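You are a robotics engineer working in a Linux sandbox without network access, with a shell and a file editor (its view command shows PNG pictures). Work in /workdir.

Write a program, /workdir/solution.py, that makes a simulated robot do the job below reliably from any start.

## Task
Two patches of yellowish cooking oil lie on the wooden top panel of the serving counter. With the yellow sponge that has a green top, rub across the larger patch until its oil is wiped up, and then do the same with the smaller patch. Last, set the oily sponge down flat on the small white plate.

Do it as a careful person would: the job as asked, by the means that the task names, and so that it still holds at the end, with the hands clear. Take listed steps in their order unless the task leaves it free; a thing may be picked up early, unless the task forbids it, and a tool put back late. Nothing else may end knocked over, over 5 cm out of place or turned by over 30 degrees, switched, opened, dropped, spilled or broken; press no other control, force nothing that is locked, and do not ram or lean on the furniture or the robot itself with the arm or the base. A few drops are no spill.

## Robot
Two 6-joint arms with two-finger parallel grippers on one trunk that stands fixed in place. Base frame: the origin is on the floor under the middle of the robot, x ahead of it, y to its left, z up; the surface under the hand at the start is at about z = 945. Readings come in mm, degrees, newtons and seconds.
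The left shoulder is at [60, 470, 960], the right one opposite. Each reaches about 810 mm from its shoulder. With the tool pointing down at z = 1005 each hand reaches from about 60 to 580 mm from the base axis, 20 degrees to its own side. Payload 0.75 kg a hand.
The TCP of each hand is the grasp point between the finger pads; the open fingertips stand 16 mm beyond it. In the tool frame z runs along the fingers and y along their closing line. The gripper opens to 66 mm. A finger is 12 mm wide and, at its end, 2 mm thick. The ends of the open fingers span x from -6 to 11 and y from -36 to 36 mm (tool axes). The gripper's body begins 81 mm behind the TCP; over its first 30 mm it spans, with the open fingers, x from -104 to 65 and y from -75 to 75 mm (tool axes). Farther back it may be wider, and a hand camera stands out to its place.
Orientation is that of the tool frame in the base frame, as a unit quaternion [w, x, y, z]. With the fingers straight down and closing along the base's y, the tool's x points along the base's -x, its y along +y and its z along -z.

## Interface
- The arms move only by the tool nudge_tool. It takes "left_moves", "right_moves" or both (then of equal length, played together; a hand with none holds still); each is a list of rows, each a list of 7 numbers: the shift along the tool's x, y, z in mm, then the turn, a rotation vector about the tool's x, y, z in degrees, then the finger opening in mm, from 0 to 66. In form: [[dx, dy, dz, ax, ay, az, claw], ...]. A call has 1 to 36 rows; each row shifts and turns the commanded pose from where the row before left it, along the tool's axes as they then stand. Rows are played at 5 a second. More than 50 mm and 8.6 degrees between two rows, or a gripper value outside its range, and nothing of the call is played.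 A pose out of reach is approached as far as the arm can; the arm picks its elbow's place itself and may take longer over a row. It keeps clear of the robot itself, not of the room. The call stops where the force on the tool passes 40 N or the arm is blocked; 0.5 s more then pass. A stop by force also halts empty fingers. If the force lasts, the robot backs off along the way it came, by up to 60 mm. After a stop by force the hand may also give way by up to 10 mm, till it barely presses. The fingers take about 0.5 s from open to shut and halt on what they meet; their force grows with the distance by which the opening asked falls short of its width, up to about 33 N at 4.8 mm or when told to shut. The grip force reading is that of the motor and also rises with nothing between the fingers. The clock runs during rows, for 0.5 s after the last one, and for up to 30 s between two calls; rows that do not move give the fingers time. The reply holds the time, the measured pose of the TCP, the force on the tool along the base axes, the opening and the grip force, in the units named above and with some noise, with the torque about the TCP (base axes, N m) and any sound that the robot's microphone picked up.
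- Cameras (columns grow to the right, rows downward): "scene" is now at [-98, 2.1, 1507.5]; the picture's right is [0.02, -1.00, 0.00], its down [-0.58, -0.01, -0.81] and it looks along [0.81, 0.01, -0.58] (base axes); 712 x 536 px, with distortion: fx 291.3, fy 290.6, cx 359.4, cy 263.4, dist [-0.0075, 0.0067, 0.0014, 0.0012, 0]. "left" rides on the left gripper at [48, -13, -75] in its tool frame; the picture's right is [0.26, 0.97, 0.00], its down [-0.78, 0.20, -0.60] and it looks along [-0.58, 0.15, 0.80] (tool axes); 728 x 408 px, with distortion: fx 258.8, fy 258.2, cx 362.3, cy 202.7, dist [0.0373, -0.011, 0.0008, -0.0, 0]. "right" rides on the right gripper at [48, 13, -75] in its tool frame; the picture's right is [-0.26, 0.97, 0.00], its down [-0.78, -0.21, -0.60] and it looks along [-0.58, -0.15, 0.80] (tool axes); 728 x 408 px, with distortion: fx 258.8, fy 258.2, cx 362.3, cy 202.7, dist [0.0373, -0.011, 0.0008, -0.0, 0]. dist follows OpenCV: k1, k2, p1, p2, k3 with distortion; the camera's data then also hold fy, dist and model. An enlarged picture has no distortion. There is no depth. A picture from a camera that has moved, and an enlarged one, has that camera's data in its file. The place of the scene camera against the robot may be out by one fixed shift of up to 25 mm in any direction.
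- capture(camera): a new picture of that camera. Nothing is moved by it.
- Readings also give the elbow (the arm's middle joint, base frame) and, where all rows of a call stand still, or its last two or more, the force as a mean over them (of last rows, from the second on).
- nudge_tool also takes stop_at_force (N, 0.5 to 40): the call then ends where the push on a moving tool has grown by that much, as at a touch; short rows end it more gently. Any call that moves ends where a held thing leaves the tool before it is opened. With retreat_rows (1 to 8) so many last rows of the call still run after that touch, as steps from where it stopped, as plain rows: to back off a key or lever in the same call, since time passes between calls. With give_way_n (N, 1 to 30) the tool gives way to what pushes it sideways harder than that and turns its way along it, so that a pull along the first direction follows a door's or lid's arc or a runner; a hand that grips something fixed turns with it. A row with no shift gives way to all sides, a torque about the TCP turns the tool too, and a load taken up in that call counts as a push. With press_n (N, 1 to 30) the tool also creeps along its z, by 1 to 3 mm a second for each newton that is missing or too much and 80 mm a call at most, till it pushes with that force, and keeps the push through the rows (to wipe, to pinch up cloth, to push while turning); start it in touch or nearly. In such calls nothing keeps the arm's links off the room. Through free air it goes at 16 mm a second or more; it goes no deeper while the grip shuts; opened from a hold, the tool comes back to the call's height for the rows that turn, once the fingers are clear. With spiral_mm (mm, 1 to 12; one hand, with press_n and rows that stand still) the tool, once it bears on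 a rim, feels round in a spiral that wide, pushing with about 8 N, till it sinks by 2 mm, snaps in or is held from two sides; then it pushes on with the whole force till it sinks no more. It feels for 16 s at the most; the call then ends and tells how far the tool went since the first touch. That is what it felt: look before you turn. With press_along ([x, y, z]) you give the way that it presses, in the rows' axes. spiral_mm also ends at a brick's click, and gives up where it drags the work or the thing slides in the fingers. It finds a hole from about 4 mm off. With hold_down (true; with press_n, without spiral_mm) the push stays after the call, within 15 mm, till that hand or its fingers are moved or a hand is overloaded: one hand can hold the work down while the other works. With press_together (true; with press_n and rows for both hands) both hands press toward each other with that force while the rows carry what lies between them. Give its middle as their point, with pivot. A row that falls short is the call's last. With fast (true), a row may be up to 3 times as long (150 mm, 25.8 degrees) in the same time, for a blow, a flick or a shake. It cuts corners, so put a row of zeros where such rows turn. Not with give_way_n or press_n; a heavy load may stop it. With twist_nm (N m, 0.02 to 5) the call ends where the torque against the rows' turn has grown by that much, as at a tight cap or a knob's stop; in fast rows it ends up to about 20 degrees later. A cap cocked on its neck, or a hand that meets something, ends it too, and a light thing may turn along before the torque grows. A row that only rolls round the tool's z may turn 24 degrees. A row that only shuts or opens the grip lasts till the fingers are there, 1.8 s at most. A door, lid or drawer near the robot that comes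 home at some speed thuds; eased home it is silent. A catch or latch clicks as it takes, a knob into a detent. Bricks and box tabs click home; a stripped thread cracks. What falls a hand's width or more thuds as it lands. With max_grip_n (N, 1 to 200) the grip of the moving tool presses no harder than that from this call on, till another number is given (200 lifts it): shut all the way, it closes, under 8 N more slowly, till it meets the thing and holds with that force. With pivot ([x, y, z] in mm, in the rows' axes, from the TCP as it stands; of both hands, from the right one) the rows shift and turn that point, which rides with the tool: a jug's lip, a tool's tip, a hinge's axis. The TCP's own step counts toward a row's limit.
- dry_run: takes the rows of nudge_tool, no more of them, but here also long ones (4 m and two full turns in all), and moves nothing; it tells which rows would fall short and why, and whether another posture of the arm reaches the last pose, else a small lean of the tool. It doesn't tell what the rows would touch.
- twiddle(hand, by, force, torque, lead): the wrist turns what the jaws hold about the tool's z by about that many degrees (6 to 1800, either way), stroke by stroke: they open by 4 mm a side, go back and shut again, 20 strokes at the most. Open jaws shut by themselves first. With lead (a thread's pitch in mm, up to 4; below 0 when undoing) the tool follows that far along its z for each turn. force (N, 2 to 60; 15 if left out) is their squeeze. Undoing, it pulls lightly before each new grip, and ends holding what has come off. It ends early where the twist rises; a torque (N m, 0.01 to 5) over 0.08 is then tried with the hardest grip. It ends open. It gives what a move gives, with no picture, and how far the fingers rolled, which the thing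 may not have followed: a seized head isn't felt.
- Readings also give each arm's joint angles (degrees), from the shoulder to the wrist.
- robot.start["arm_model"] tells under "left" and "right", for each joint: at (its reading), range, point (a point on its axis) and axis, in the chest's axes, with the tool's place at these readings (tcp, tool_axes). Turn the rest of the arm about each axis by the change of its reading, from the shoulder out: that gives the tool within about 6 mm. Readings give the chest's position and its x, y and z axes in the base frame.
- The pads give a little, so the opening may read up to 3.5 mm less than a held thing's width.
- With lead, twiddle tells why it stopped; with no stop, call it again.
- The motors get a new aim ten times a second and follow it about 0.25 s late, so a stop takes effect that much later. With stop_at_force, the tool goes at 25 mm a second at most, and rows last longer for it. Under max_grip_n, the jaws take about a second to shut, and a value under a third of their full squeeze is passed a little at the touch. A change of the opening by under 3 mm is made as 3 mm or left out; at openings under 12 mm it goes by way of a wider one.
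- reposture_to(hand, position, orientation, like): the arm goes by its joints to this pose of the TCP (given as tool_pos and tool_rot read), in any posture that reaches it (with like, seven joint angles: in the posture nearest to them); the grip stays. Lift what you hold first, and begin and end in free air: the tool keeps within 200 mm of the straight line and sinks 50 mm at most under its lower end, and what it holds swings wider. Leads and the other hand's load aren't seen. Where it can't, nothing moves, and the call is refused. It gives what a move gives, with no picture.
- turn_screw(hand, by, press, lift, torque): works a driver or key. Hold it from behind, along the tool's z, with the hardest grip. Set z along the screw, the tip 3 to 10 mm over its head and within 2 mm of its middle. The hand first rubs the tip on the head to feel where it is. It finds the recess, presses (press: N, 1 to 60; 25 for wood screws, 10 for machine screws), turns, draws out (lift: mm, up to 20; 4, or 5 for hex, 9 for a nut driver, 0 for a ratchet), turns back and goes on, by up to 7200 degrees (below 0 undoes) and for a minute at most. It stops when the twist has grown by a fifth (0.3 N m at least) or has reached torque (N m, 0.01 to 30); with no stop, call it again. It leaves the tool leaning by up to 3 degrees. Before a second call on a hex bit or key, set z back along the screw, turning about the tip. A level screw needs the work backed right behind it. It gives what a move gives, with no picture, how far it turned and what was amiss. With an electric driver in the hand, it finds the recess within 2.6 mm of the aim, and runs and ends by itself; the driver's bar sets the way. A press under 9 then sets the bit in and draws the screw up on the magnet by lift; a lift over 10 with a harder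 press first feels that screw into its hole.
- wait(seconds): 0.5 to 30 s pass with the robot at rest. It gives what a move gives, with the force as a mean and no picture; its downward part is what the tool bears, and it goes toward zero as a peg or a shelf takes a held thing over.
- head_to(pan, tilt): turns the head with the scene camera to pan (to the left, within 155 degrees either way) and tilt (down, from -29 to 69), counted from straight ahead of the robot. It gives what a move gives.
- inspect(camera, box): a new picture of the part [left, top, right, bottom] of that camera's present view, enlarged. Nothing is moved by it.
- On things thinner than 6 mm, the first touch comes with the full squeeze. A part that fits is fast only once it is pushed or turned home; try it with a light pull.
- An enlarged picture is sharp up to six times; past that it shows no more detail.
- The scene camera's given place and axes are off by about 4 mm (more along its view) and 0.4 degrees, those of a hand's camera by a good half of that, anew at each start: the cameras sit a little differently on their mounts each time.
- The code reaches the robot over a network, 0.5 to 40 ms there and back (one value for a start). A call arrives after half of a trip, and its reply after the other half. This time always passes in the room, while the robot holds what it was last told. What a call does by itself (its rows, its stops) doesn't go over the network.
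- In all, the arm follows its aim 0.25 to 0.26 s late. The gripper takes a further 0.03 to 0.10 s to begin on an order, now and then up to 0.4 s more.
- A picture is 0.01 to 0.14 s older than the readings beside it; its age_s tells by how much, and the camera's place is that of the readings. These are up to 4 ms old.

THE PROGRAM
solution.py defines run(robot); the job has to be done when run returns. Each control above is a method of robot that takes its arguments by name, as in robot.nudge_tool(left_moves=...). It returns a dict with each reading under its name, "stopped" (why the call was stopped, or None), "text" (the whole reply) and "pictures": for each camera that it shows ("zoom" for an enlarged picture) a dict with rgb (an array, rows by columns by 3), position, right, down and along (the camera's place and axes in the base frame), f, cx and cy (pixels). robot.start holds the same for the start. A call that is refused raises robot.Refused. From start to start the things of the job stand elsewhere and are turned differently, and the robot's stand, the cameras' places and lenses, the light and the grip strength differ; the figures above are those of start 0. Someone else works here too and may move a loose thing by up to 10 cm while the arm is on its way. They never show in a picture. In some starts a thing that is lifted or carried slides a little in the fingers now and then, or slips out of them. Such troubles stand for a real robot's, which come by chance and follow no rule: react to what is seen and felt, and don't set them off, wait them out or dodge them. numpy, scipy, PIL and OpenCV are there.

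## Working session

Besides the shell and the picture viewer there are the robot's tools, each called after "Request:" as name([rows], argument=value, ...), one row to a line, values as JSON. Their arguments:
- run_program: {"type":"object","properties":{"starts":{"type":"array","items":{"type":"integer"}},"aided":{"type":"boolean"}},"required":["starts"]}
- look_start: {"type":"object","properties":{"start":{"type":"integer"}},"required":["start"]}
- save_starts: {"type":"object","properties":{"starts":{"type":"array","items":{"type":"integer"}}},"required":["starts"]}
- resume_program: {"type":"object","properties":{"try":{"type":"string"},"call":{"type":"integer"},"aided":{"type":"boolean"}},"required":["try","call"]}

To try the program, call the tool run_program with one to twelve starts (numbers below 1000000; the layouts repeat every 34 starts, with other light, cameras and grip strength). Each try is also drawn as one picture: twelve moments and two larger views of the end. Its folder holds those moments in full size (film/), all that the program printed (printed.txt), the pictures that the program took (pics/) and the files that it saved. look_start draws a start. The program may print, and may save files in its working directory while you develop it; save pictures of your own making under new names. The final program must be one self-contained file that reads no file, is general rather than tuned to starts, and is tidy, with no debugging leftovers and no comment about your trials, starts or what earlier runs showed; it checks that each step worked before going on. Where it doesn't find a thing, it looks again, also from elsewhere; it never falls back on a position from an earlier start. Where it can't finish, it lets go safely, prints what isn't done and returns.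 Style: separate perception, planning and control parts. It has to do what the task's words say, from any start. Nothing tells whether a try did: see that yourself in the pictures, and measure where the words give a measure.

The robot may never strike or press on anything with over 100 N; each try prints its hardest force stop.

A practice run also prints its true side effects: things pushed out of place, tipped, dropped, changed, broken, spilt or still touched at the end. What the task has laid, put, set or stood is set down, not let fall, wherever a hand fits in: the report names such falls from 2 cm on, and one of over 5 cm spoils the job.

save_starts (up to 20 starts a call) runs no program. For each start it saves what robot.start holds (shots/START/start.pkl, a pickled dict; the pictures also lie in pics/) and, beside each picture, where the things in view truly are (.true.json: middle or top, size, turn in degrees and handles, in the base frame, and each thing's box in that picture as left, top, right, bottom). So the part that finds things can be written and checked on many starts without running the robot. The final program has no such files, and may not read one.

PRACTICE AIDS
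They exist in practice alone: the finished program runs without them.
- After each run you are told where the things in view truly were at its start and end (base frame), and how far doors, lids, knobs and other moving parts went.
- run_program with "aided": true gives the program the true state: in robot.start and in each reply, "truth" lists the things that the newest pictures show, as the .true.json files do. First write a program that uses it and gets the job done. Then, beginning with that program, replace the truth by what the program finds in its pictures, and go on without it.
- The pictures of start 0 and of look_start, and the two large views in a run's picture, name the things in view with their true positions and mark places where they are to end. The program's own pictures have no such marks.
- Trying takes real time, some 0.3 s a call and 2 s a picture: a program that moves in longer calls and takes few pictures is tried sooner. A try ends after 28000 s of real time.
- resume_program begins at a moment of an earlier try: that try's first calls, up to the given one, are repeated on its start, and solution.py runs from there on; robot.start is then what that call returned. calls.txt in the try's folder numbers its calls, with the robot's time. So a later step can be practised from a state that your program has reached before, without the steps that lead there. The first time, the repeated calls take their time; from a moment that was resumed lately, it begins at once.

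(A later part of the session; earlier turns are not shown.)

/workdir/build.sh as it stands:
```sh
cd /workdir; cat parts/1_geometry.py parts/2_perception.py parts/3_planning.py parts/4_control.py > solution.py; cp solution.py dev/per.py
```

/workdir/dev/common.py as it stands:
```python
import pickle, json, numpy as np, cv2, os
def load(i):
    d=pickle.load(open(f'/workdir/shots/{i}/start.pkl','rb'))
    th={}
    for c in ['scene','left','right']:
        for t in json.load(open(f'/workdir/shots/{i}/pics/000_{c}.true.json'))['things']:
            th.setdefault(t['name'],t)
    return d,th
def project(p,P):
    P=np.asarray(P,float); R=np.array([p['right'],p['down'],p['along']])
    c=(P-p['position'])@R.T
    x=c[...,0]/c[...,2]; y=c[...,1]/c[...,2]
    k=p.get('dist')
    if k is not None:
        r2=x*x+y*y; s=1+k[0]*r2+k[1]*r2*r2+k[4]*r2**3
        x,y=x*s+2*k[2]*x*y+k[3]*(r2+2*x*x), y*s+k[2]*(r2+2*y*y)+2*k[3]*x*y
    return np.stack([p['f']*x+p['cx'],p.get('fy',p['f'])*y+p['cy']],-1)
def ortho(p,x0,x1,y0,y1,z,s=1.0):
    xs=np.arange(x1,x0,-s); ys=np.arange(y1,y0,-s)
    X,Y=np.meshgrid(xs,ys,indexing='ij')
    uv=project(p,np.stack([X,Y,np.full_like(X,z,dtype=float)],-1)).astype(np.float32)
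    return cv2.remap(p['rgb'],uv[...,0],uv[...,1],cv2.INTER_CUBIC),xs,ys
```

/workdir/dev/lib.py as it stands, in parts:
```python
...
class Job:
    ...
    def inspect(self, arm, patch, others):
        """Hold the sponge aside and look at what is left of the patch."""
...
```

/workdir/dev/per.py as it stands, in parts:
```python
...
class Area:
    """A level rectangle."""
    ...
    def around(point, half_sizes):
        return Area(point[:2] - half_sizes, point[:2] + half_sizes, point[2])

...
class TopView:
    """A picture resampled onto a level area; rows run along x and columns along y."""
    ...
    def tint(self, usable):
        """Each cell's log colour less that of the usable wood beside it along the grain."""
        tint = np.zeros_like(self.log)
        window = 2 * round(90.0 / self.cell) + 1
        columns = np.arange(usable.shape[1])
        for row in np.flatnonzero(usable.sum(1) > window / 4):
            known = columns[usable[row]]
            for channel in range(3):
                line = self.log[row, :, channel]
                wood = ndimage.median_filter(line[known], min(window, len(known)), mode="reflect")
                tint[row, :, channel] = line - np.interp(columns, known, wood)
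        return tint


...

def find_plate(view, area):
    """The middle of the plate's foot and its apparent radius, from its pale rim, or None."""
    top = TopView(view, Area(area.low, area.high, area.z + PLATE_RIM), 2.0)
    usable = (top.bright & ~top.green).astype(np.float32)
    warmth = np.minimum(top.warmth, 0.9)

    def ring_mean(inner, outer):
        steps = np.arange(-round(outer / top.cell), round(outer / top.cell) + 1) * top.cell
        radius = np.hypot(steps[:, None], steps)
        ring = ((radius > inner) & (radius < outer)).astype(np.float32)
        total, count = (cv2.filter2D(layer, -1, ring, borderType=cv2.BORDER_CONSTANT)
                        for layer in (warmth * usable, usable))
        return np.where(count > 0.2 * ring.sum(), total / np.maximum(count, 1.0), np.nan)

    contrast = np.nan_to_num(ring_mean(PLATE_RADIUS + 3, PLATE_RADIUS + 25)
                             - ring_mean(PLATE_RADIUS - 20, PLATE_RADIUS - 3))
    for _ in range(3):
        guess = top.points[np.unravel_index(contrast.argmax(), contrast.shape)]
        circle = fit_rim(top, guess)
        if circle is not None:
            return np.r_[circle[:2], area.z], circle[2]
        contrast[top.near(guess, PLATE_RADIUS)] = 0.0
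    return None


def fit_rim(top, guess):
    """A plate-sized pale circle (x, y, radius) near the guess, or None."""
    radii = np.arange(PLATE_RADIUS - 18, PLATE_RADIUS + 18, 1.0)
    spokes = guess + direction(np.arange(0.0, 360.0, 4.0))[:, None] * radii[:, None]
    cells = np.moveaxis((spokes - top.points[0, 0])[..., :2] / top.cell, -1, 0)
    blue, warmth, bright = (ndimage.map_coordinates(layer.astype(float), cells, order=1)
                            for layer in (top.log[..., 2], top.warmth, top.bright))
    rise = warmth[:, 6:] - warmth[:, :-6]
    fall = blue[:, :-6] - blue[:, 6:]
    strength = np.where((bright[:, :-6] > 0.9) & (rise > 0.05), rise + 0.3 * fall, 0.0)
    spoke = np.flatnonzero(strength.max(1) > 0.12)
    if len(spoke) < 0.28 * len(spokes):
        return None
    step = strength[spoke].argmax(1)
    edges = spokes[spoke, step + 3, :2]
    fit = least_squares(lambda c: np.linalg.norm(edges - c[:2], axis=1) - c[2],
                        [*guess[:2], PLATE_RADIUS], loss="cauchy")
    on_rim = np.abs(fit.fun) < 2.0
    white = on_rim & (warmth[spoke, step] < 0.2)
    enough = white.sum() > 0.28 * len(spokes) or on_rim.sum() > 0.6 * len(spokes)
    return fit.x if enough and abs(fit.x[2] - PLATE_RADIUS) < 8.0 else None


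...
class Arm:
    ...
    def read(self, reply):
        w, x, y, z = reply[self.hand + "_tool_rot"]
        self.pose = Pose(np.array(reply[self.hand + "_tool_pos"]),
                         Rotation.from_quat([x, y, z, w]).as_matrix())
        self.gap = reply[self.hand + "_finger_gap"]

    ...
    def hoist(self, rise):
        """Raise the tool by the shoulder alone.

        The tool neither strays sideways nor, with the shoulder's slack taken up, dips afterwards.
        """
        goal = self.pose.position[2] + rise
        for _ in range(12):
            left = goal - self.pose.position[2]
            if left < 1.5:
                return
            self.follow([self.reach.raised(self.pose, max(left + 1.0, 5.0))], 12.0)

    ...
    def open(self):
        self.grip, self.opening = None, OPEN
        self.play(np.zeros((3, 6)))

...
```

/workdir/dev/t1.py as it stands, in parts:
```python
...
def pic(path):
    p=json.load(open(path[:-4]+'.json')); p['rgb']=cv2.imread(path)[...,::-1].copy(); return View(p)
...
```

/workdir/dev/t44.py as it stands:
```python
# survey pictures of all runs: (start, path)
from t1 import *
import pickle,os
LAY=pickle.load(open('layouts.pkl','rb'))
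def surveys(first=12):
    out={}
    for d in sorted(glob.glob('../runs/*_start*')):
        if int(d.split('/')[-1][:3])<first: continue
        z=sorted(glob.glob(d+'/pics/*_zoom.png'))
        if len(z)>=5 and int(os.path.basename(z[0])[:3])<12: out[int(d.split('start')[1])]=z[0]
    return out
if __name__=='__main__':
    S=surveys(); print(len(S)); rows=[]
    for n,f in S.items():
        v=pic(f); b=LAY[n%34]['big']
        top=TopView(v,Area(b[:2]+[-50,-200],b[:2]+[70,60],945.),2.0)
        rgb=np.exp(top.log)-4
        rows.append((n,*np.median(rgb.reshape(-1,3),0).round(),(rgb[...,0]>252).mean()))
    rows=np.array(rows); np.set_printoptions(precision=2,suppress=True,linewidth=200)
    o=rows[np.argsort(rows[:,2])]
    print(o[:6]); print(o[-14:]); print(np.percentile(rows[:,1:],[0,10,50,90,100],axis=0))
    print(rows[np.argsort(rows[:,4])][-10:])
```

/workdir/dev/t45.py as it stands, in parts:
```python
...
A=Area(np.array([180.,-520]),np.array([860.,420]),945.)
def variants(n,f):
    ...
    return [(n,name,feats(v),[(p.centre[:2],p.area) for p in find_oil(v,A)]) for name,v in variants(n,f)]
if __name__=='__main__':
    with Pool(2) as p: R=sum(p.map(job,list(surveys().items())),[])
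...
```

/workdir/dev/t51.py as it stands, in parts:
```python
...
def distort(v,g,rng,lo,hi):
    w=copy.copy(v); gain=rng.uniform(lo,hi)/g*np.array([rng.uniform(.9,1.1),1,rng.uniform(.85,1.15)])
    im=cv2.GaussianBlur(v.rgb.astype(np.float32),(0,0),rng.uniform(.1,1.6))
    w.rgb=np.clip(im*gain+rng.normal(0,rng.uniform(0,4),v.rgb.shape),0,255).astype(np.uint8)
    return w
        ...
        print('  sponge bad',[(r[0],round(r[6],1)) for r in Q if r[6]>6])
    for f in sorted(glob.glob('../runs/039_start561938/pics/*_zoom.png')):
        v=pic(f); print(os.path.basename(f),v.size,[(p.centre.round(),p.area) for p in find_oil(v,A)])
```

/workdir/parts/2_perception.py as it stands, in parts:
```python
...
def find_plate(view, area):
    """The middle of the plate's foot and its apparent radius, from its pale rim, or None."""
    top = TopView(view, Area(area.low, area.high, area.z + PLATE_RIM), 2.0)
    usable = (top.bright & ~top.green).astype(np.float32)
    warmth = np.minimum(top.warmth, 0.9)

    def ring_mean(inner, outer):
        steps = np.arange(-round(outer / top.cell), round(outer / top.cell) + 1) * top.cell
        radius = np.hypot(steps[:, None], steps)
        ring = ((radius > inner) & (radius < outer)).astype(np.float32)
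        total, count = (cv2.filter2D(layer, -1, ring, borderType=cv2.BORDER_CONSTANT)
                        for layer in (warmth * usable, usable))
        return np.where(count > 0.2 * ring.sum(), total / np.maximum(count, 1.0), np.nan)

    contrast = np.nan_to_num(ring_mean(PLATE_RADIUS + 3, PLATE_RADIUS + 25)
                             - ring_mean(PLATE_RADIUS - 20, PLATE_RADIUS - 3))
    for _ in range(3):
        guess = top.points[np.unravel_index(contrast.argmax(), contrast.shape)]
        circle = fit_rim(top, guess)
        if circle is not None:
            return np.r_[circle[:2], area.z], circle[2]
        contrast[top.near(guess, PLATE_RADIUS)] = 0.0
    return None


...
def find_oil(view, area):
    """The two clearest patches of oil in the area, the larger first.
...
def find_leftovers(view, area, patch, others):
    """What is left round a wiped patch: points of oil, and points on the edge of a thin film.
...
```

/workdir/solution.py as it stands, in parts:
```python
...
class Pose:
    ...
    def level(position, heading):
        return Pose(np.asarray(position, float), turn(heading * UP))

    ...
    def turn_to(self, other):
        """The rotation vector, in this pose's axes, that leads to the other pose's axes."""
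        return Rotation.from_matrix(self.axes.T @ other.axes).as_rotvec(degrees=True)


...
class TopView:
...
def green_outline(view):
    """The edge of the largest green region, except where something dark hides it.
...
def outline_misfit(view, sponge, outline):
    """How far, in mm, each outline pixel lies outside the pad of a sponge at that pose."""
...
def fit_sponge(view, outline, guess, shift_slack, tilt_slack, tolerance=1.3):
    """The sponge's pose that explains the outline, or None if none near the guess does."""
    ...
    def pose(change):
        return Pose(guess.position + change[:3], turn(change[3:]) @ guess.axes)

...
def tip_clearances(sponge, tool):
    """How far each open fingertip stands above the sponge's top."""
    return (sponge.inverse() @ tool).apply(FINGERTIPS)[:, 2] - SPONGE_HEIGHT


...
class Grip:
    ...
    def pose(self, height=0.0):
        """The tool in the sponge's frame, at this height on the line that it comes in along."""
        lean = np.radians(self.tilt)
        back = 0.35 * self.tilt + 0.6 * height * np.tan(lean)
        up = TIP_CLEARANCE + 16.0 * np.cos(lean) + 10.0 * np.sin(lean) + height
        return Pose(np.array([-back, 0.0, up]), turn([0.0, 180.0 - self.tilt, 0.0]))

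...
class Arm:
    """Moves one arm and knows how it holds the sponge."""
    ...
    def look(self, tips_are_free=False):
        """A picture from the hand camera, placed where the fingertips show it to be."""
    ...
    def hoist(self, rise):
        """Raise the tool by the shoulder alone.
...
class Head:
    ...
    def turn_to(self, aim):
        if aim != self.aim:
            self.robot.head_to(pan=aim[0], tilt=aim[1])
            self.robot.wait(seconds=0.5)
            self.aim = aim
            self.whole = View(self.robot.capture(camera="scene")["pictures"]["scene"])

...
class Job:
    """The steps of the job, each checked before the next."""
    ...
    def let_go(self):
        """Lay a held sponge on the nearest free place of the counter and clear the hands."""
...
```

View /workdir/dev/v.png

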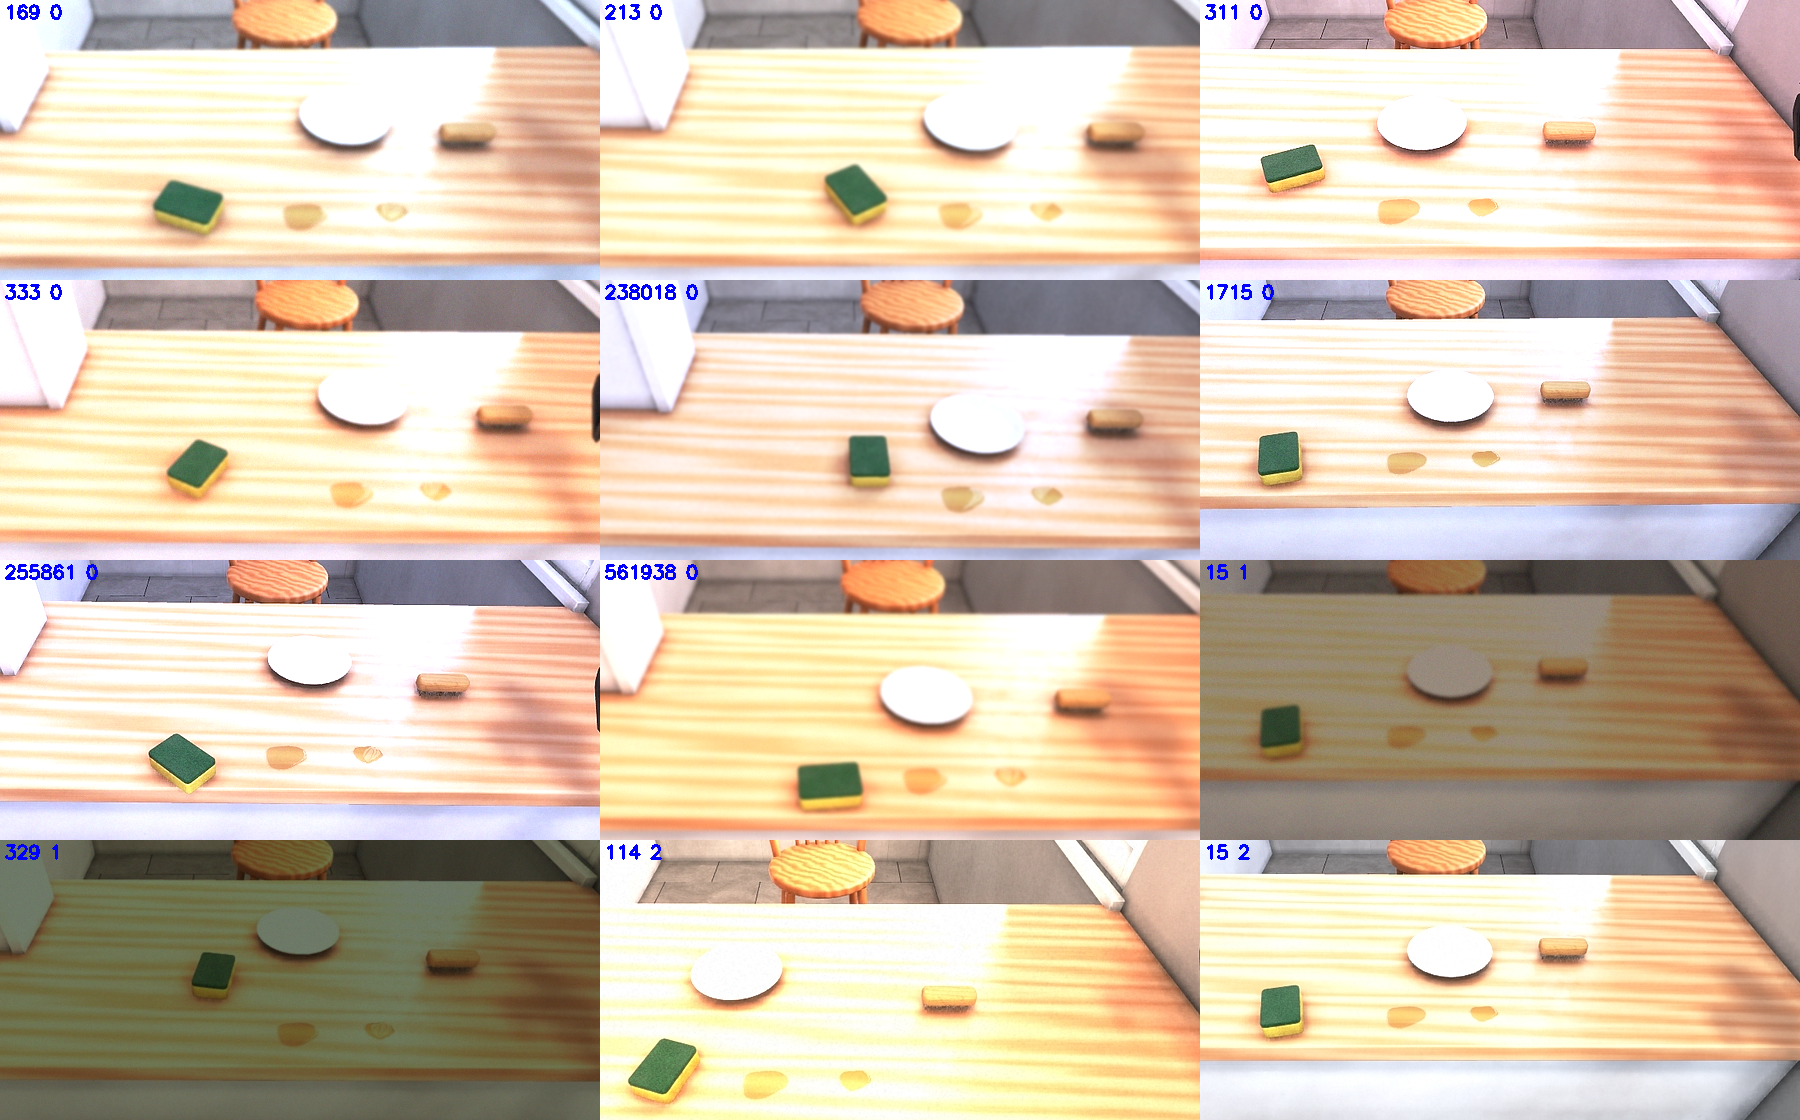

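```bash
cd /workdir/dev; cat > t53.py <<'EOF'
from t51 import *
import per,inspect
S=surveys()
src=inspect.getsource(per.find_plate).replace('range(3)','range(12)').replace('return np.r_[circle[:2], area.z], circle[2]','return _, circle'); exec(src.replace('def find_plate','def fp'))
src=inspect.getsource(per.fit_rim).replace('    enough =','    print("   spokes",len(spoke),"on",on_rim.sum(),"white",white.sum(),fit.x.round(1))\n    enough =');exec(src.replace('def fit_rim','def fr'))
for n,k in [(169,0),(213,0),(311,0),(333,0),(238018,0),(1715,0),(255861,0),(15,1)]:
    v=pic(S[n]); rng=np.random.default_rng(n+7); L=LAY[n%34]; b=L['big']
    top=TopView(v,Area(b[:2]+[-50,-200],b[:2]+[70,60],945.),2.0)
    g=np.median(np.exp(top.log[...,1])-4)
    w=[distort(v,g,rng,lo,hi) for lo,hi in ((228,255),(100,150))][k]
    p0=find_plate(v,A)
    print(n,p0,fp(w,A))
    fr(TopView(w,Area(A.low,A.high,965.),2.0),p0[0]+[0,0,20])
EOF
python3 t53.py
```

```text
169 (array([ 606.58888461, -202.06817689,  945.        ]), np.float64(86.89252473425182)) (9, array([ 604.39473216, -200.97870329,   87.13649996]))
   spokes 50 on 49 white 49 [ 604.8 -201.    87.4]
213 (array([ 594.29100254, -248.01948484,  945.        ]), np.float64(86.99905510231986)) (5, array([ 592.09301149, -247.10627803,   86.92198781]))
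   spokes 51 on 44 white 44 [ 592.2 -247.1   87. ]
311 (array([589.73438443,  32.54557404, 945.        ]), np.float64(84.52879963483714)) (3, array([590.23997698,  32.72741288,  85.04445687]))
   spokes 59 on 59 white 59 [590.4  32.7  85. ]
333 (array([ 605.51233537, -234.75898841,  945.        ]), np.float64(84.53715732094862)) (3, array([ 604.9355132 , -234.24092975,   85.37737879]))
   spokes 54 on 51 white 50 [ 604.2 -234.4   84.9]
238018 (array([ 530.15764078, -248.70718141,  945.        ]), np.float64(83.65484915507274)) (8, array([ 529.95864711, -248.63244162,   84.92815035]))
   spokes 53 on 51 white 51 [ 530.1 -248.8   85.1]
1715 (array([612.51328597, -21.70452166, 945.        ]), np.float64(83.36858373215605)) (3, array([613.21146862, -21.80920119,  83.96485688]))
   spokes 76 on 66 white 66 [613.1 -21.8  84. ]
255861 (array([ 665.1789723 , -140.07801676,  945.        ]), np.float64(84.14598736807068)) (5, array([ 665.49460619, -140.61228187,   84.94780553]))
   spokes 66 on 61 white 61 [ 665.4 -140.7   84.8]
15 (array([626.23570519, -21.43168971, 945.        ]), np.float64(83.96437113435202)) None
   spokes 63 on 53 white 0 [622.9 -21.2  83.2]
```

```bash
cd /workdir/dev; cat > t54.py <<'EOF'
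from t45 import *
import per,inspect,os
src=inspect.getsource(per.find_plate).replace('range(3)','range(14)').replace('return np.r_[circle[:2], area.z], circle[2]','return _, circle'); exec(src.replace('def find_plate','def fp'))
def job5(d):
    z=sorted(glob.glob(d+'/pics/*_zoom.png')); p0=fp(pic(z[0]),A)[1]; out=[]
    for f in z:
        v=pic(f)
        for nm,ar in (('A',A),('near',Area.around(np.r_[p0[:2],945.],220.))):
            r=fp(v,ar)
            if r is not None: out.append((f[8:],nm,r[0],np.linalg.norm(r[1][:2]-p0[:2]).round(1)))
    return out,len(z)
if __name__=='__main__':
    D=sorted(glob.glob('../runs/03[5-9]_start*'))
    with Pool(2) as p: R=p.map(job5,D)
    print(sum(r[1] for r in R)); R=sum((r[0] for r in R),[])
    print(len(R),'late finds',sum(r[2]>2 for r in R)); 
    for r in R:
        if r[3]>6: print(r)
EOF
time python3 t54.py
```

```text
1429
2404 late finds 3
real	1m10.359s
user	1m59.978s
sys	0m10.709s
```

```bash
cd /workdir; sed -i 's/^    for _ in range(3):\n        guess = top.points/XX/' parts/2_perception.py; python3 - <<'EOF'
p='parts/2_perception.py'
s=open(p).read()
old='''    for _ in range(3):
        guess = top.points['''
assert old in s
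s=s.replace(old,'''    for _ in range(12):
        guess = top.points[''')
open(p,'w').write(s)
EOF
sh build.sh; cd dev; grep -l "film\|find_leftovers" *.py | grep -v solution_v; for f in $(grep -l "find_leftovers" t*.py); do echo "== $f"; cat $f; done; grep -h -i "film" ../runs/*/printed.txt | grep -v "film 0\b" | head -40
```

```text
lib.py
per.py
per_old.py
t23.py
```

```bash
cd /workdir; grep -n "DBG" dev/parts_v24_dbg/4_control.py | head -30; grep -h -i "left" runs/0[23]*/printed.txt | grep -i "leftover\|oil" | sort | uniq -c | sort -rn | head -30; ls dev/*.py | tr '\n' ' '
```

```text
138:            print("DBG lost")
169:                print("DBG  h", height, np.round(grip.offset(sponge, self.pose), 1), (sponge @ grip.pose()).turn_to(self.pose).round(1))
184:            print("DBG  d", np.round(grip.offset(inside, self.pose), 1), sponge.turn_to(inside).round(1), round(dent, 1))
197:            print("DBG  e", np.round((aside, height), 1), sponge.turn_to(seen).round(1), round(dent, 1))
217:            print("DBG  r", np.round((0, clearance, top - lowest), 1), self.pose.position.round(1), [(t["centre"], t["top_z"]) for t in self.reply.get("truth", []) if t["name"] == "sponge"])
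240:            print("DBG stuck", beside)
475:        print("DBG level", self.head.area.z, [(p.centre.round(), p.area) for p in self.patches])
491:            print("DBG plate doubt", found)
516:            print("DBG plan", plan, sponge.position.round(1), sponge.heading.round(1), self.plate.round(1))
552:        print("DBG gauge", arm.reach.shift.round(1), expected.turn_to(seen).round(1), len(arm.mounts))
559:        if not low: print("DBG high carry")
567:            print("DBG aside", (point - centre).round())
586:        print("DBG relay", point, heading)
615:            print("DBG left", found and [len(points) for points in found])
650:        print("DBG lean", arm.grip.tilt, tilt)
660:            print("DBG held", seen and (seen.position - expected.position).round(1), (point - self.plate).round(1))
672:        print("DBG final", level_distance(sponge.position, self.plate), slant, (sponge.position - self.plate).round(1))
681:        print("DBG check", found and (found[0] - self.plate).round(1))
709:    print("DBG", r["time_s"], text, arm.pose.position.round(1), "F", r[h + "_contact_force"], "gap", arm.gap, "el", r[h + "_joint angles"][3],
720:    print("DBG" + " " * 3000)
dev/a1.py dev/a2.py dev/a3.py dev/a4.py dev/a5.py dev/a6.py dev/a7.py dev/common.py dev/e1.py dev/e10.py dev/e11.py dev/e12.py dev/e2.py dev/e3.py dev/e4.py dev/e5.py dev/e6.py dev/e7.py dev/e8.py dev/e8_base.py dev/e9.py dev/lib.py dev/mont.py dev/per.py dev/per_old.py dev/s1.py dev/s2.py dev/s3.py dev/solution_v25.py dev/summ.py dev/t1.py dev/t10.py dev/t11.py dev/t2.py dev/t20.py dev/t21.py dev/t22.py dev/t23.py dev/t24.py dev/t25.py dev/t26.py dev/t27.py dev/t28.py dev/t29.py dev/t3.py dev/t30.py dev/t31.py dev/t32.py dev/t33.py dev/t34.py dev/t35.py dev/t36.py dev/t37.py dev/t38.py dev/t39.py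 dev/t4.py dev/t40.py dev/t41.py dev/t42.py dev/t43.py dev/t44.py dev/t45.py dev/t46.py dev/t47.py dev/t48.py dev/t49.py dev/t5.py dev/t50.py dev/t51.py dev/t52.py dev/t53.py dev/t54.py dev/t6.py dev/t7.py dev/t8.py dev/t9.py 
```

```bash
cd /workdir; grep -H "DBG left" runs/*/printed.txt | awk -F'DBG left' '{print $2}' | sort | uniq -c | sort -rn | head -8; grep -H "DBG left" runs/*/printed.txt | grep -v "\[0, 0\]" | grep -v None | cut -c1-90 | head -70; cat dev/e3.py | head -60
```

```text
    144  [0, 0]
     43  0 0
      1  [90, 0]
      1  [8, 52]
      1  [8, 29]
      1  [8, 0]
      1  [73, 178]
      1  [58, 193]
runs/007_start2/printed.txt:DBG left 0 0
runs/007_start2/printed.txt:DBG left 0 0
runs/012_start0/printed.txt:DBG left 0 0
runs/012_start0/printed.txt:DBG left 0 0
runs/012_start1/printed.txt:DBG left 0 0
runs/012_start1/printed.txt:DBG left 0 0
runs/012_start2/printed.txt:DBG left 0 0
runs/012_start2/printed.txt:DBG left 0 0
runs/012_start7/printed.txt:DBG left 0 0
runs/012_start7/printed.txt:DBG left 0 0
runs/013_start0/printed.txt:DBG left 0 0
runs/013_start0/printed.txt:DBG left 0 0
runs/013_start10/printed.txt:DBG left 0 0
runs/013_start10/printed.txt:DBG left 0 0
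runs/013_start13/printed.txt:DBG left 0 0
runs/013_start13/printed.txt:DBG left 0 0
runs/013_start15/printed.txt:DBG left 0 23
runs/013_start15/printed.txt:DBG left 0 33
runs/013_start15/printed.txt:DBG left 0 29
runs/013_start15/printed.txt:DBG left 0 0
runs/013_start16/printed.txt:DBG left 0 62
runs/013_start16/printed.txt:DBG left 0 97
runs/013_start16/printed.txt:DBG left 0 102
runs/013_start16/printed.txt:DBG left 0 28
runs/013_start16/printed.txt:DBG left 0 78
runs/013_start16/printed.txt:DBG left 5 93
runs/013_start16/printed.txt:DBG left 0 99
runs/013_start23/printed.txt:DBG left 0 0
runs/013_start23/printed.txt:DBG left 0 89
runs/013_start23/printed.txt:DBG left 0 113
runs/013_start23/printed.txt:DBG left 8 82
runs/013_start23/printed.txt:DBG left 8 0
runs/013_start23/printed.txt:DBG left 0 0
runs/013_start3/printed.txt:DBG left 0 0
runs/013_start3/printed.txt:DBG left 0 0
runs/013_start30/printed.txt:DBG left 0 0
runs/013_start30/printed.txt:DBG left 0 0
runs/013_start32/printed.txt:DBG left 0 0
runs/013_start32/printed.txt:DBG left 0 0
runs/013_start4/printed.txt:DBG left 0 0
runs/013_start4/printed.txt:DBG left 0 0
runs/013_start6/printed.txt:DBG left 0 0
runs/013_start6/printed.txt:DBG left 0 0
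runs/013_start7/printed.txt:DBG left 0 0
runs/013_start7/printed.txt:DBG left 0 0
runs/018_start0/printed.txt:DBG left 0 0
runs/018_start0/printed.txt:DBG left 0 0
runs/018_start15/printed.txt:DBG left 0 0
runs/018_start15/printed.txt:DBG left 0 0
runs/018_start16/printed.txt:DBG left 0 0
runs/018_start16/printed.txt:DBG left 0 0
runs/018_start23/printed.txt:DBG left 0 0
runs/018_start23/printed.txt:DBG left 0 0
runs/018_start32/printed.txt:DBG left 0 0
runs/018_start32/printed.txt:DBG left 0 0
runs/018_start7/printed.txt:DBG left 0 0
runs/018_start7/printed.txt:DBG left 0 0
runs/019_start103/printed.txt:DBG left [8, 0]
runs/019_start111/printed.txt:DBG left [101, 0]
runs/020_start118/printed.txt:DBG left [5, 29]
runs/020_start120/printed.txt:DBG left [43, 173]
runs/020_start120/printed.txt:DBG left [30, 172]
runs/020_start125/printed.txt:DBG left [8, 52]
runs/022_start131/printed.txt:DBG left [0, 24]
runs/022_start154/printed.txt:DBG left [73, 178]
runs/022_start154/printed.txt:DBG left [58, 193]
runs/022_start154/printed.txt:DBG left [90, 0]
runs/022_start159/printed.txt:DBG left [8, 29]
runs/031_start227/printed.txt:DBG left [0, 48]
runs/033_start324/printed.txt:DBG left [26, 0]
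def run(robot):
    np.set_printoptions(precision=1,suppress=True,linewidth=200)
    job=Job(robot); job.survey()
    for k in range(4):
        try:
            job.pick_up(); arm=job.holder
            pts,_=job.free_counter().spots(); hd=arm.reach.outward(pts)
            cost=np.abs(np.linalg.norm(pts-arm.sponge_point,axis=1)-100)/100+limited(arm.reach.pick_strain(arm.grip,pts,hd))
            p,h=pts[cost.argmin()],hd[cost.argmin()]
            arm.carry(arm.above(p,h,CARRY_HEIGHT),h); job.set_down(arm,p,h)
            arm.release(); dbg(arm,'released'); arm.back_off(); dbg(arm,'off'); arm.park()
        except Setback as e:
            print('SETBACK',e); job.recover()
    print('\n'*3+'.'*1500)
```

```bash
cd /workdir/dev; cat > t55.py <<'EOF'
# would the leftover check notice an unwiped patch, or a fifth of one, in bright pictures?
from t45 import *
def job6(a):
    n,f=a; out=[]
    for name,v in variants(n,f):
        ps=find_oil(v,A)
        for k,p in enumerate(ps):
            ar=Area.around(p.centre,np.array([90.,170.]))
            r=find_leftovers(v,ar,p,ps[1-k:2-k])
            if r is not None: out.append((n,name,k,len(r[0])*2.25/p.area,len(r[1])))
    return out
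if __name__=='__main__':
    with Pool(2) as p: R=sum(p.map(job6,list(surveys().items())),[])
    for kind in ('real','any','hot'):
        Q=sorted((r for r in R if r[1]==kind),key=lambda r:r[3]); print(kind,len(Q),[(r[0],r[2],round(r[3],2),r[4]) for r in Q[:8]])
EOF
time python3 t55.py
```

```text
real 350 [(561938, 0, np.float64(0.45), 89), (561938, 1, np.float64(0.53), 269), (306020, 1, np.float64(0.67), 604), (156, 1, np.float64(0.7), 698), (329, 0, np.float64(0.71), 146), (15, 0, np.float64(0.71), 146), (6, 1, np.float64(0.71), 627), (748033, 0, np.float64(0.73), 331)]
any 350 [(309, 0, np.float64(0.3), 89), (309, 1, np.float64(0.39), 287), (561938, 0, np.float64(0.44), 110), (153, 0, np.float64(0.5), 0), (561938, 1, np.float64(0.52), 248), (142, 0, np.float64(0.53), 0), (1749, 0, np.float64(0.6), 96), (142, 1, np.float64(0.6), 0)]
hot 350 [(748033, 0, np.float64(0.31), 23), (313, 0, np.float64(0.38), 0), (325, 0, np.float64(0.38), 0), (335, 0, np.float64(0.41), 180), (319, 0, np.float64(0.42), 34), (411, 0, np.float64(0.43), 74), (155, 0, np.float64(0.44), 0), (612029, 0, np.float64(0.44), 180)]
real	0m57.806s
user	1m50.645s
sys	0m2.889s
```

```bash
cd /workdir/dev; cat t1.py | head -30; cat > t56.py <<'EOF'
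from t1 import *
import sys,os
np.set_printoptions(precision=1,suppress=True,linewidth=200)
d='../runs/039_start804217/pics/'
v0=pic(d+'000_left.png')
import json
print(open(d+'191_left.json').read()[:900])
EOF
python3 t56.py; sed -n 150,175p ../runs/039_start804217/calls.txt
```

```text
from per import *
from common import load
import json,glob,time
def pic(path):
    p=json.load(open(path[:-4]+'.json')); p['rgb']=cv2.imread(path)[...,::-1].copy(); return View(p)
if __name__=='__main__':
  np.set_printoptions(precision=1,suppress=True,linewidth=200)
  A=Area(np.array([180.,-520]),np.array([880.,420]),945.)
  items=[(int(f.split('start')[1].split('/')[0]),pic(f)) for f in sorted(glob.glob('../runs/006_start*/pics/*zoom.png'))]
  items+=[(i,View(load(i)[0]['pictures']['scene'])) for i in range(40)]
  for i,v in items:
    d,th=load(i); t=time.time()
    s=spot_sponge(v,945.); s2=s and fit_sponge(v,green_outline(v),s,.3,20.)
    z=s2.position[2] if s2 else 945.
    A.z=z
    pl=find_plate(v,A); oil=find_oil(v,A)
    es=s2.position-[*th['sponge']['centre'][:2],945] if s2 else None
    ep=None if pl is None else pl-[*th['small tea plate']['centre'][:2],945]
    mounts=[]
    for h in HANDS:
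        q=d[h+'_tool_rot']; tool=Pose(np.array(d[h+'_tool_pos']),Rotation.from_quat([*q[1:],q[0]]).as_matrix())
        mounts.append(camera_on_tool(View(d['pictures'][h]),tool) is not None)
    print(i,'sp',es,'pl-sp',None if ep is None or es is None else (ep-es)[:2],[(*p.centre[:2].round().astype(int).tolist(),int(p.area)) for p in oil],'' if all(mounts) else mounts)
{"position": [474.5, 141.3, 980.0], "right": [0.9815, -0.0572, -0.1831], "down": [0.1772, -0.095, 0.9796], "along": [-0.0734, -0.9939, -0.0831], "f": 258.8, "cx": 362.3, "cy": 202.7, "fy": 258.2, "dist": [0.0373, -0.011, 0.0008, -0.0, 0], "model": "radial", "age_s": 0.032}
150 198.9 s nudge_tool
151 199.8 s nudge_tool
152 202.9 s nudge_tool
153 204.9 s nudge_tool
154 206.0 s nudge_tool
155 208.5 s nudge_tool
156 211.0 s nudge_tool
157 213.5 s nudge_tool
158 214.4 s nudge_tool
159 215.3 s nudge_tool
160 216.3 s nudge_tool
161 217.2 s nudge_tool
162 218.1 s nudge_tool
163 219.4 s nudge_tool
164 219.4 s capture
165 220.4 s nudge_tool
166 221.3 s nudge_tool
167 222.2 s nudge_tool
168 223.1 s nudge_tool
169 223.1 s capture
170 224.1 s nudge_tool
171 224.1 s capture
172 225.2 s nudge_tool
173 226.3 s nudge_tool
174 227.4 s nudge_tool
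175 228.3 s nudge_tool
```

```bash
cd /workdir; for r in 035 036 037 038 039; do for d in runs/${r}_start*; do n=$(grep -c " s " $d/calls.txt); c=$(grep -c capture $d/calls.txt); echo -n "${d#*start}:$n/$c "; done; echo; done; grep -c "DBG stuck" runs/0[23]*/printed.txt | grep -v ":0"
```

```text
408:150/18 409:213/41 410:238/52 411:145/18 412:200/35 413:143/18 414:144/17 415:206/35 416:145/19 417:156/18 418:208/39 419:145/18 
102014:197/32 136015:186/19 170016:149/20 204017:188/38 238018:236/42 272019:162/19 306020:145/20 340021:149/20 34012:138/17 374022:172/20 408023:213/38 68013:213/39 
442024:155/19 476025:246/48 510026:174/21 544027:211/38 578028:140/16 612029:241/51 646030:220/38 680031:152/21 714032:161/18 748033:153/19 
1715:230/37 1749:174/24 1783:236/37 1817:147/18 1851:224/34 1885:213/34 1919:257/44 1953:184/26 1987:218/37 2021:212/34 2055:144/15 2089:143/15 
190447:215/35 255861:148/19 318290:173/27 402773:145/18 487106:169/19 561938:26/5 630482:154/18 719655:149/19 73519:136/16 804217:397/88 886349:161/26 971024:155/19 
runs/020_start116/printed.txt:1
runs/022_start128/printed.txt:5
runs/022_start131/printed.txt:1
runs/023_start138/printed.txt:1
runs/029_start138/printed.txt:3
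runs/029_start139/printed.txt:17
runs/029_start142/printed.txt:4
runs/029_start148/printed.txt:5
runs/029_start153/printed.txt:5
runs/029_start155/printed.txt:1
runs/029_start157/printed.txt:4
runs/029_start158/printed.txt:4
runs/029_start160/printed.txt:1
runs/029_start164/printed.txt:15
runs/030_start139/printed.txt:6
runs/030_start142/printed.txt:1
runs/030_start150/printed.txt:1
runs/030_start153/printed.txt:1
runs/030_start155/printed.txt:10
runs/030_start157/printed.txt:2
runs/030_start158/printed.txt:1
runs/030_start161/printed.txt:2
runs/030_start164/printed.txt:4
runs/031_start218/printed.txt:1
runs/032_start306/printed.txt:3
runs/032_start310/printed.txt:2
runs/033_start323/printed.txt:3
runs/033_start329/printed.txt:2
runs/034_start333/printed.txt:1
```

```bash
cd /workdir; cat build.sh; cat exp.sh; diff <(grep -v DBG dev/parts_v24_dbg/4_control.py) parts/4_control.py; sed -n 700,730p dev/parts_v24_dbg/4_control.py
```

```text
cd /workdir; cat parts/1_geometry.py parts/2_perception.py parts/3_planning.py parts/4_control.py > solution.py; cp solution.py dev/per.py
cd /workdir; cat parts/1_geometry.py parts/2_perception.py parts/3_planning.py parts/4_control.py | sed '/^def run(robot)/,$d' | cat - $1 > solution.py
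10a11
> ATTEMPTS = 10
28,29c29,32
<         self.grip = self.hold = self.lean = None
<         self.flanked = None  # the sponge's pose while the open fingers may be beside it
---
>         self.grip = None     # the grip on the sponge, while it is held
>         self.hold = None     # the tool's pose in the held sponge's frame
>         self.lean = None     # how a level sponge reads, seen outward from the shoulder
>         self.flanked = None  # the sponge's pose, while the open fingers may be beside it
41d43
<         self.reply = reply
43a46
>         """Note where the hand camera sits on the tool, if both open fingertips show."""
181c184
<             inside, dent = self.track(inside)
---
>             inside, _ = self.track(inside)
288d290
<         dbg(self, "carried")
405a408,411
> # ---------------------------------------------------------------------------------------
> # The job
> # ---------------------------------------------------------------------------------------
> 
426a433
>         """The places that the sponge still has to reach, in their order."""
440c447,448
<         for _ in range(8):
---
>         """Do a step; after a setback, draw back and begin it afresh."""
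>         for _ in range(ATTEMPTS):
451c459
<             for _ in range(8):
---
>             for _ in range(ATTEMPTS):
461a470
>         """With both hands out of the view, map the plate and the two patches."""
492c501,503
<             for_relay = not self.holder and self.pick_up().for_relay
---
>             for_relay = False
>             if not self.holder:
>                 for_relay = self.pick_up().for_relay
520d530
<         dbg(arm, "closed")
522d531
<         dbg(arm, "lifted")
525a535
>         """Tie this arm to the map. An arm not yet gauged borrows the same shift."""
561d570
<         dbg(arm, f"touch {height:.1f} off {(arm.sponge_point - point).round(1)}")
565a575
>         """Let go of the resting sponge and take the hand away."""
567d576
<         dbg(arm, "released")
616a626
>         """Press the sponge on at the lane's nearer end and rub to and fro along it."""
623d632
<         dbg(arm, f"swept {radius:.0f} {np.radians(high - low) * radius:.0f} {(arm.sponge_point - point).round(1)}")
670a680,683
>             point = plan_nearest_spot(arm.reach, arm.grip, arm.sponge_point, self.free_counter())
>             if point is None:
>                 point = np.r_[arm.sponge_point[:2], self.head.area.z]
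>             heading = arm.reach.outward(point)
672,680c685
<                 points, _ = self.free_counter().spots()
<                 headings = arm.reach.outward(points)
<                 cost = np.linalg.norm(points - arm.sponge_point, axis=1) + limited(
<                     arm.reach.pick_strain(arm.grip, points, headings))
<                 if len(points) and np.isfinite(cost.min()):
<                     point, heading = points[cost.argmin()], headings[cost.argmin()]
<                     self.carry_over(arm, point, heading)
<                 else:
<                     point, heading = np.r_[arm.sponge_point[:2], self.head.area.z], arm.pose.heading
---
>                 self.carry_over(arm, point, heading)
687,691d691
< 
< 
< def dbg(arm, text):
<     r, h = arm.reply, arm.hand
<           [(t["centre"], t["top_z"]) for t in r.get("truth", []) if t["name"] == "sponge"])
                arm.release()
            except (Setback, self.robot.Refused) as trouble:
                print("while laying the sponge down:", trouble)
            arm.grip = None
        self.recover()


def dbg(arm, text):
    r, h = arm.reply, arm.hand
    print("DBG", r["time_s"], text, arm.pose.position.round(1), "F", r[h + "_contact_force"], "gap", arm.gap, "el", r[h + "_joint angles"][3],
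          [(t["centre"], t["top_z"]) for t in r.get("truth", []) if t["name"] == "sponge"])


def run(robot):
    job = Job(robot)
    try:
        job.run()
    except GiveUp as reason:
        job.let_go()
        print(f"Stopped: {reason}. Not done: {'; '.join(job.to_do)}.")
    print("DBG" + " " * 3000)
```

```bash
cd /workdir; cp solution.py dev/solution_v26.py; cat > dev/e13.py <<'EOF'
_read = Arm.read
def read(self, reply):
    self.reply = reply
    _read(self, reply)
Arm.read = read

def draw_out(self, sponge, resting):
    lowest = np.inf
    for _ in range(16):
        view = self.look()
        outline = green_outline(view)
        sponge = fit_sponge(view, outline, sponge, 3.0, 1.5, np.inf) or sponge
        clearance = tip_clearances(sponge, self.pose).min()
        top = self.pose.position[2] - clearance
        lowest = min(lowest, top)
        truth = self.robot.capture(camera=self.hand).get("truth", [])
        print("DBG  r", tip_clearances(sponge, self.pose).round(1), round(top - lowest, 1), self.pose.position.round(1), sponge.position.round(1),
              Pose.level([0,0,0], sponge.heading).turn_to(sponge).round(1), len(outline), np.percentile(np.abs(outline_misfit(view, sponge, outline)), 85).round(1),
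              [(t["centre"], t["top_z"]) for t in truth if t["name"] == "sponge"])
        if clearance > 6.0:
            break
        if top > lowest + 5.0:
            print("DBG stuck")
            return resting
        if top < lowest + 1.5 and clearance < -9.0:
            resting = self.pose, sponge
        self.hoist(4.0)
    print("DBG clear")
    return None
Arm.draw_out = draw_out

def run(robot):
    np.set_printoptions(precision=1,suppress=True,linewidth=200)
    job = Job(robot)
    try:
        job.run()
    except GiveUp as reason:
        job.let_go()
        print(f"Stopped: {reason}. Not done: {'; '.join(job.to_do)}.")
    print("DBG" + " " * 3000)
EOF
sh exp.sh dev/e13.py
```

```text
(no output)
```

Request:
run_program(starts=[804217,139,155,561938], aided=true)

```text
start 804217: the program ran to its end; ended at 359 s after 342 calls; force stops 1, the hardest at 40 N; side effects: none; picture: runs/042_start804217/film.png
truly, at the start (base frame, mm): sponge middle [469.0, 272.0, 961.0]; small tea plate middle [644.0, -23.0, 955.0], turned -88.0 degrees; nail brush middle [650.0, -250.0, 962.0], turned -90.0 degrees
truly, at the end (base frame, mm): sponge middle [642.0, -23.0, 967.0]; small tea plate middle [644.0, -23.0, 955.0], turned -88.0 degrees

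start 139: the program ran to its end; ended at 206 s after 153 calls; force stops 0; side effects: none; picture: runs/042_start139/film.png
truly, at the start (base frame, mm): sponge middle [303.0, 72.0, 961.0]; small tea plate middle [567.0, -206.0, 955.0], turned -88.0 degrees; nail brush middle [500.0, -400.0, 962.0], turned -90.0 degrees
truly, at the end (base frame, mm): sponge middle [568.0, -206.0, 967.0]; small tea plate middle [567.0, -206.0, 955.0], turned -88.0 degrees; nail brush middle [500.0, -400.0, 962.0], turned -90.0 degrees

start 155: the program ran to its end; ended at 212 s after 151 calls; force stops 0; side effects: none; picture: runs/042_start155/film.png
truly, at the start (base frame, mm): sponge middle [311.0, 168.0, 961.0]; small tea plate middle [543.0, -202.0, 955.0], turned -165.0 degrees; nail brush middle [500.0, -400.0, 962.0], turned -90.0 degrees
truly, at the end (base frame, mm): sponge middle [546.0, -204.0, 967.0]; small tea plate middle [543.0, -202.0, 955.0], turned -165.0 degrees; nail brush middle [500.0, -400.0, 962.0], turned -90.0 degrees

start 561938: the program ran to its end; ended at 202 s after 152 calls; force stops 0; side effects: none; picture: runs/042_start561938/film.png
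truly, at the start (base frame, mm): sponge middle [347.0, 10.0, 961.0]; small tea plate middle [570.0, -167.0, 955.0], turned 105.0 degrees; nail brush middle [550.0, -450.0, 962.0], turned -90.0 degrees
truly, at the end (base frame, mm): sponge middle [575.0, -165.0, 967.0]; small tea plate middle [570.0, -167.0, 955.0], turned 105.0 degrees; nail brush middle [550.0, -450.0, 962.0], turned -90.0 degrees
```

```bash
cd /workdir; sh build.sh; cut -c1-200 runs/042_start804217/printed.txt | head -120
```

```text
done: wipe up the larger patch
done: wipe up the smaller patch
DBG  r [-14.1 -13.2] 0.0 [464.3  49.4 968. ] [465.5  54.9 934.9] [-0.6  9.5 -0. ] 217 0.3 [([466.0, 40.0, 961.0], 977.0)]
DBG  r [-12.   -9.8] 0.0 [464.2  49.9 969.9] [461.6  58.2 934.7] [-2.6 10.8 -0.2] 210 0.8 [([466.0, 40.0, 961.0], 977.0)]
DBG  r [-9.  -4.3] 2.4 [464.2  50.2 975.3] [456.   49.1 934. ] [-4.   8.2 -0.3] 169 0.9 [([466.0, 40.0, 961.0], 977.0)]
DBG  r [-5.9 -4.9] 4.7 [463.8  50.1 980.7] [463.6  39.  937.5] [1.9 1.7 0. ] 179 0.3 [([466.0, 40.0, 961.0], 977.0)]
DBG  r [-2.7 -1.6] 5.0 [464.1  50.2 984.2] [464.   38.9 937.7] [2.  1.7 0. ] 205 0.4 [([466.0, 40.0, 961.0], 977.0)]
DBG  r [3.  5.2] 5.7 [463.8  50.4 990.6] [463.9  39.7 938. ] [1.6 1.8 0. ] 170 0.3 [([466.0, 40.0, 961.0], 977.0)]
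DBG stuck
DBG  r [-12.4 -10.1] 0.0 [464.5  50.5 969.5] [460.6  58.7 934.6] [-3.  10.7 -0.3] 201 0.7 [([466.0, 40.0, 961.0], 977.0)]
DBG  r [-12.4  -5.9] 4.1 [463.3  51.7 973.6] [447.4  65.  938.1] [-8.3  7.8 -0.6] 285 0.3 [([465.0, 40.0, 961.0], 977.0)]
DBG  r [-5. -4.] 4.7 [464.   51.8 981.7] [463.4  39.  937.5] [1.9 1.7 0. ] 178 0.4 [([466.0, 40.0, 961.0], 977.0)]
DBG  r [-0.5  1.2] 5.4 [463.7  52.2 986.8] [463.6  39.4 937.9] [1.8 1.7 0. ] 152 0.4 [([466.0, 40.0, 961.0], 977.0)]
DBG stuck
DBG  r [-12.8  -8.5] 0.0 [464.6  51.7 970.2] [452.6  63.8 935.6] [-6.   9.8 -0.5] 197 0.9 [([466.0, 40.0, 961.0], 977.0)]
DBG  r [-11.6  -3.3] 3.2 [463.8  51.7 974.6] [444.9  72.2 940. ] [-10.7   7.8  -0.7] 153 0.4 [([466.0, 40.0, 961.0], 977.0)]
DBG  r [-13.8   2.1] 10.6 [463.8  52.  979.8] [437.9  89.2 951.7] [-17.1   1.9  -0.3] 181 1.2 [([466.0, 40.0, 961.0], 977.0)]
DBG stuck
DBG  r [-12.4  -9.2] 0.0 [464.1  53.7 970.2] [450.   64.7 935.1] [-3.5 11.  -0.3] 212 0.8 [([466.0, 40.0, 961.0], 977.0)]
DBG  r [-11.5  -3.9] 4.1 [464.7  54.3 975.2] [442.6  77.4 941.1] [-9.3  9.  -0.7] 299 0.6 [([465.0, 40.0, 961.0], 977.0)]
DBG  r [-14.2   2.4] 12.2 [464.3  54.4 980.6] [436.8  91.2 952.7] [-17.2   1.3  -0.2] 168 1.3 [([465.0, 40.0, 961.0], 977.0)]
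DBG stuck
DBG  r [-12.   -8.4] 0.0 [464.7  54.8 970.9] [449.9  65.2 935.1] [-3.2 11.2 -0.3] 206 0.8 [([465.0, 40.0, 961.0], 977.0)]
DBG  r [-9.3 -7.6] 4.0 [464.7  54.6 977.6] [463.   38.5 937.3] [1.6 1.4 0. ] 151 0.3 [([466.0, 40.0, 961.0], 977.0)]
DBG  r [-3.3 -0.9] 4.7 [465.1  54.9 984.3] [463.5  39.1 937.6] [1.8 1.7 0. ] 182 0.4 [([466.0, 40.0, 961.0], 977.0)]
DBG  r [-0.8  1.8] 4.6 [465.   54.9 986.7] [463.6  39.1 937.5] [1.9 1.7 0. ] 210 0.3 [([466.0, 40.0, 961.0], 977.0)]
DBG  r [2.3 5.2] 5.1 [463.8  55.1 990.3] [463.3  39.3 937.9] [1.7 1.7 0. ] 164 0.3 [([466.0, 40.0, 961.0], 977.0)]
DBG stuck
DBG  r [-12.4  -9.6] 0.0 [464.8  56.3 969.9] [451.7  64.  934.3] [-2.  11.9 -0.2] 206 0.5 [([466.0, 40.0, 961.0], 977.0)]
DBG  r [-12.6  -4.3] 4.9 [464.5  57.3 974.7] [444.9  73.  939.6] [-10.    7.8  -0.7] 273 0.3 [([466.0, 40.0, 961.0], 977.0)]
DBG  r [3.1 5.7] 0.0 [464.4  57.7 978.6] [447.4  96.  939.3] [-17.1  15.1  -2.3] 154 0.5 [([466.0, 40.0, 961.0], 977.0)]
DBG  r [11.  13.9] 0.0 [464.5  58.2 985. ] [446.7 103.7 942.6] [-20.7  17.8  -3.3] 182 0.7 [([466.0, 40.0, 961.0], 977.0)]
DBG clear
trying again: stopped in row 4 (right hand): the force on the tool passed its limit at 40 N (the readings are from after the stop); the commanded pose is now the measured one
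DBG  r [-17.1 -20.2] 0.0 [634.2 -44.2 975.7] [638.3 -47.2 946.2] [1.6 3.8 0.1] 197 0.1 [([642.0, -24.0, 967.0], 983.0)]
DBG  r [-10.7 -13.9] 0.0 [633.8 -43.8 981.6] [647.5 -31.8 945.2] [2.1 1.9 0. ] 251 0.2 [([642.0, -23.0, 967.0], 983.0)]
DBG  r [-4.4 -7.2] 0.4 [633.4 -44.7 988.6] [647.8 -33.  945.8] [1.6 1.9 0. ] 274 0.2 [([642.0, -23.0, 967.0], 983.0)]
DBG  r [ 0.6 -2.1] 0.7 [633.3 -44.7 994.1] [646.8 -34.  946.2] [1.6 2.3 0. ] 196 0.3 [([642.0, -23.0, 967.0], 983.0)]
DBG  r [7.1 4.4] 0.7 [ 633.4  -44.7 1000.7] [646.9 -33.6 946.3] [1.5 2.3 0. ] 156 0.5 [([642.0, -23.0, 967.0], 983.0)]
DBG  r [13.5 11. ] 0.2 [ 633.   -45.  1006.7] [646.6 -33.5 945.9] [1.4 2.3 0. ] 175 0.4 [([642.0, -23.0, 967.0], 983.0)]
DBG clear
done: set the sponge down on the plate
DBG                                                                                                                                                                                                     
```

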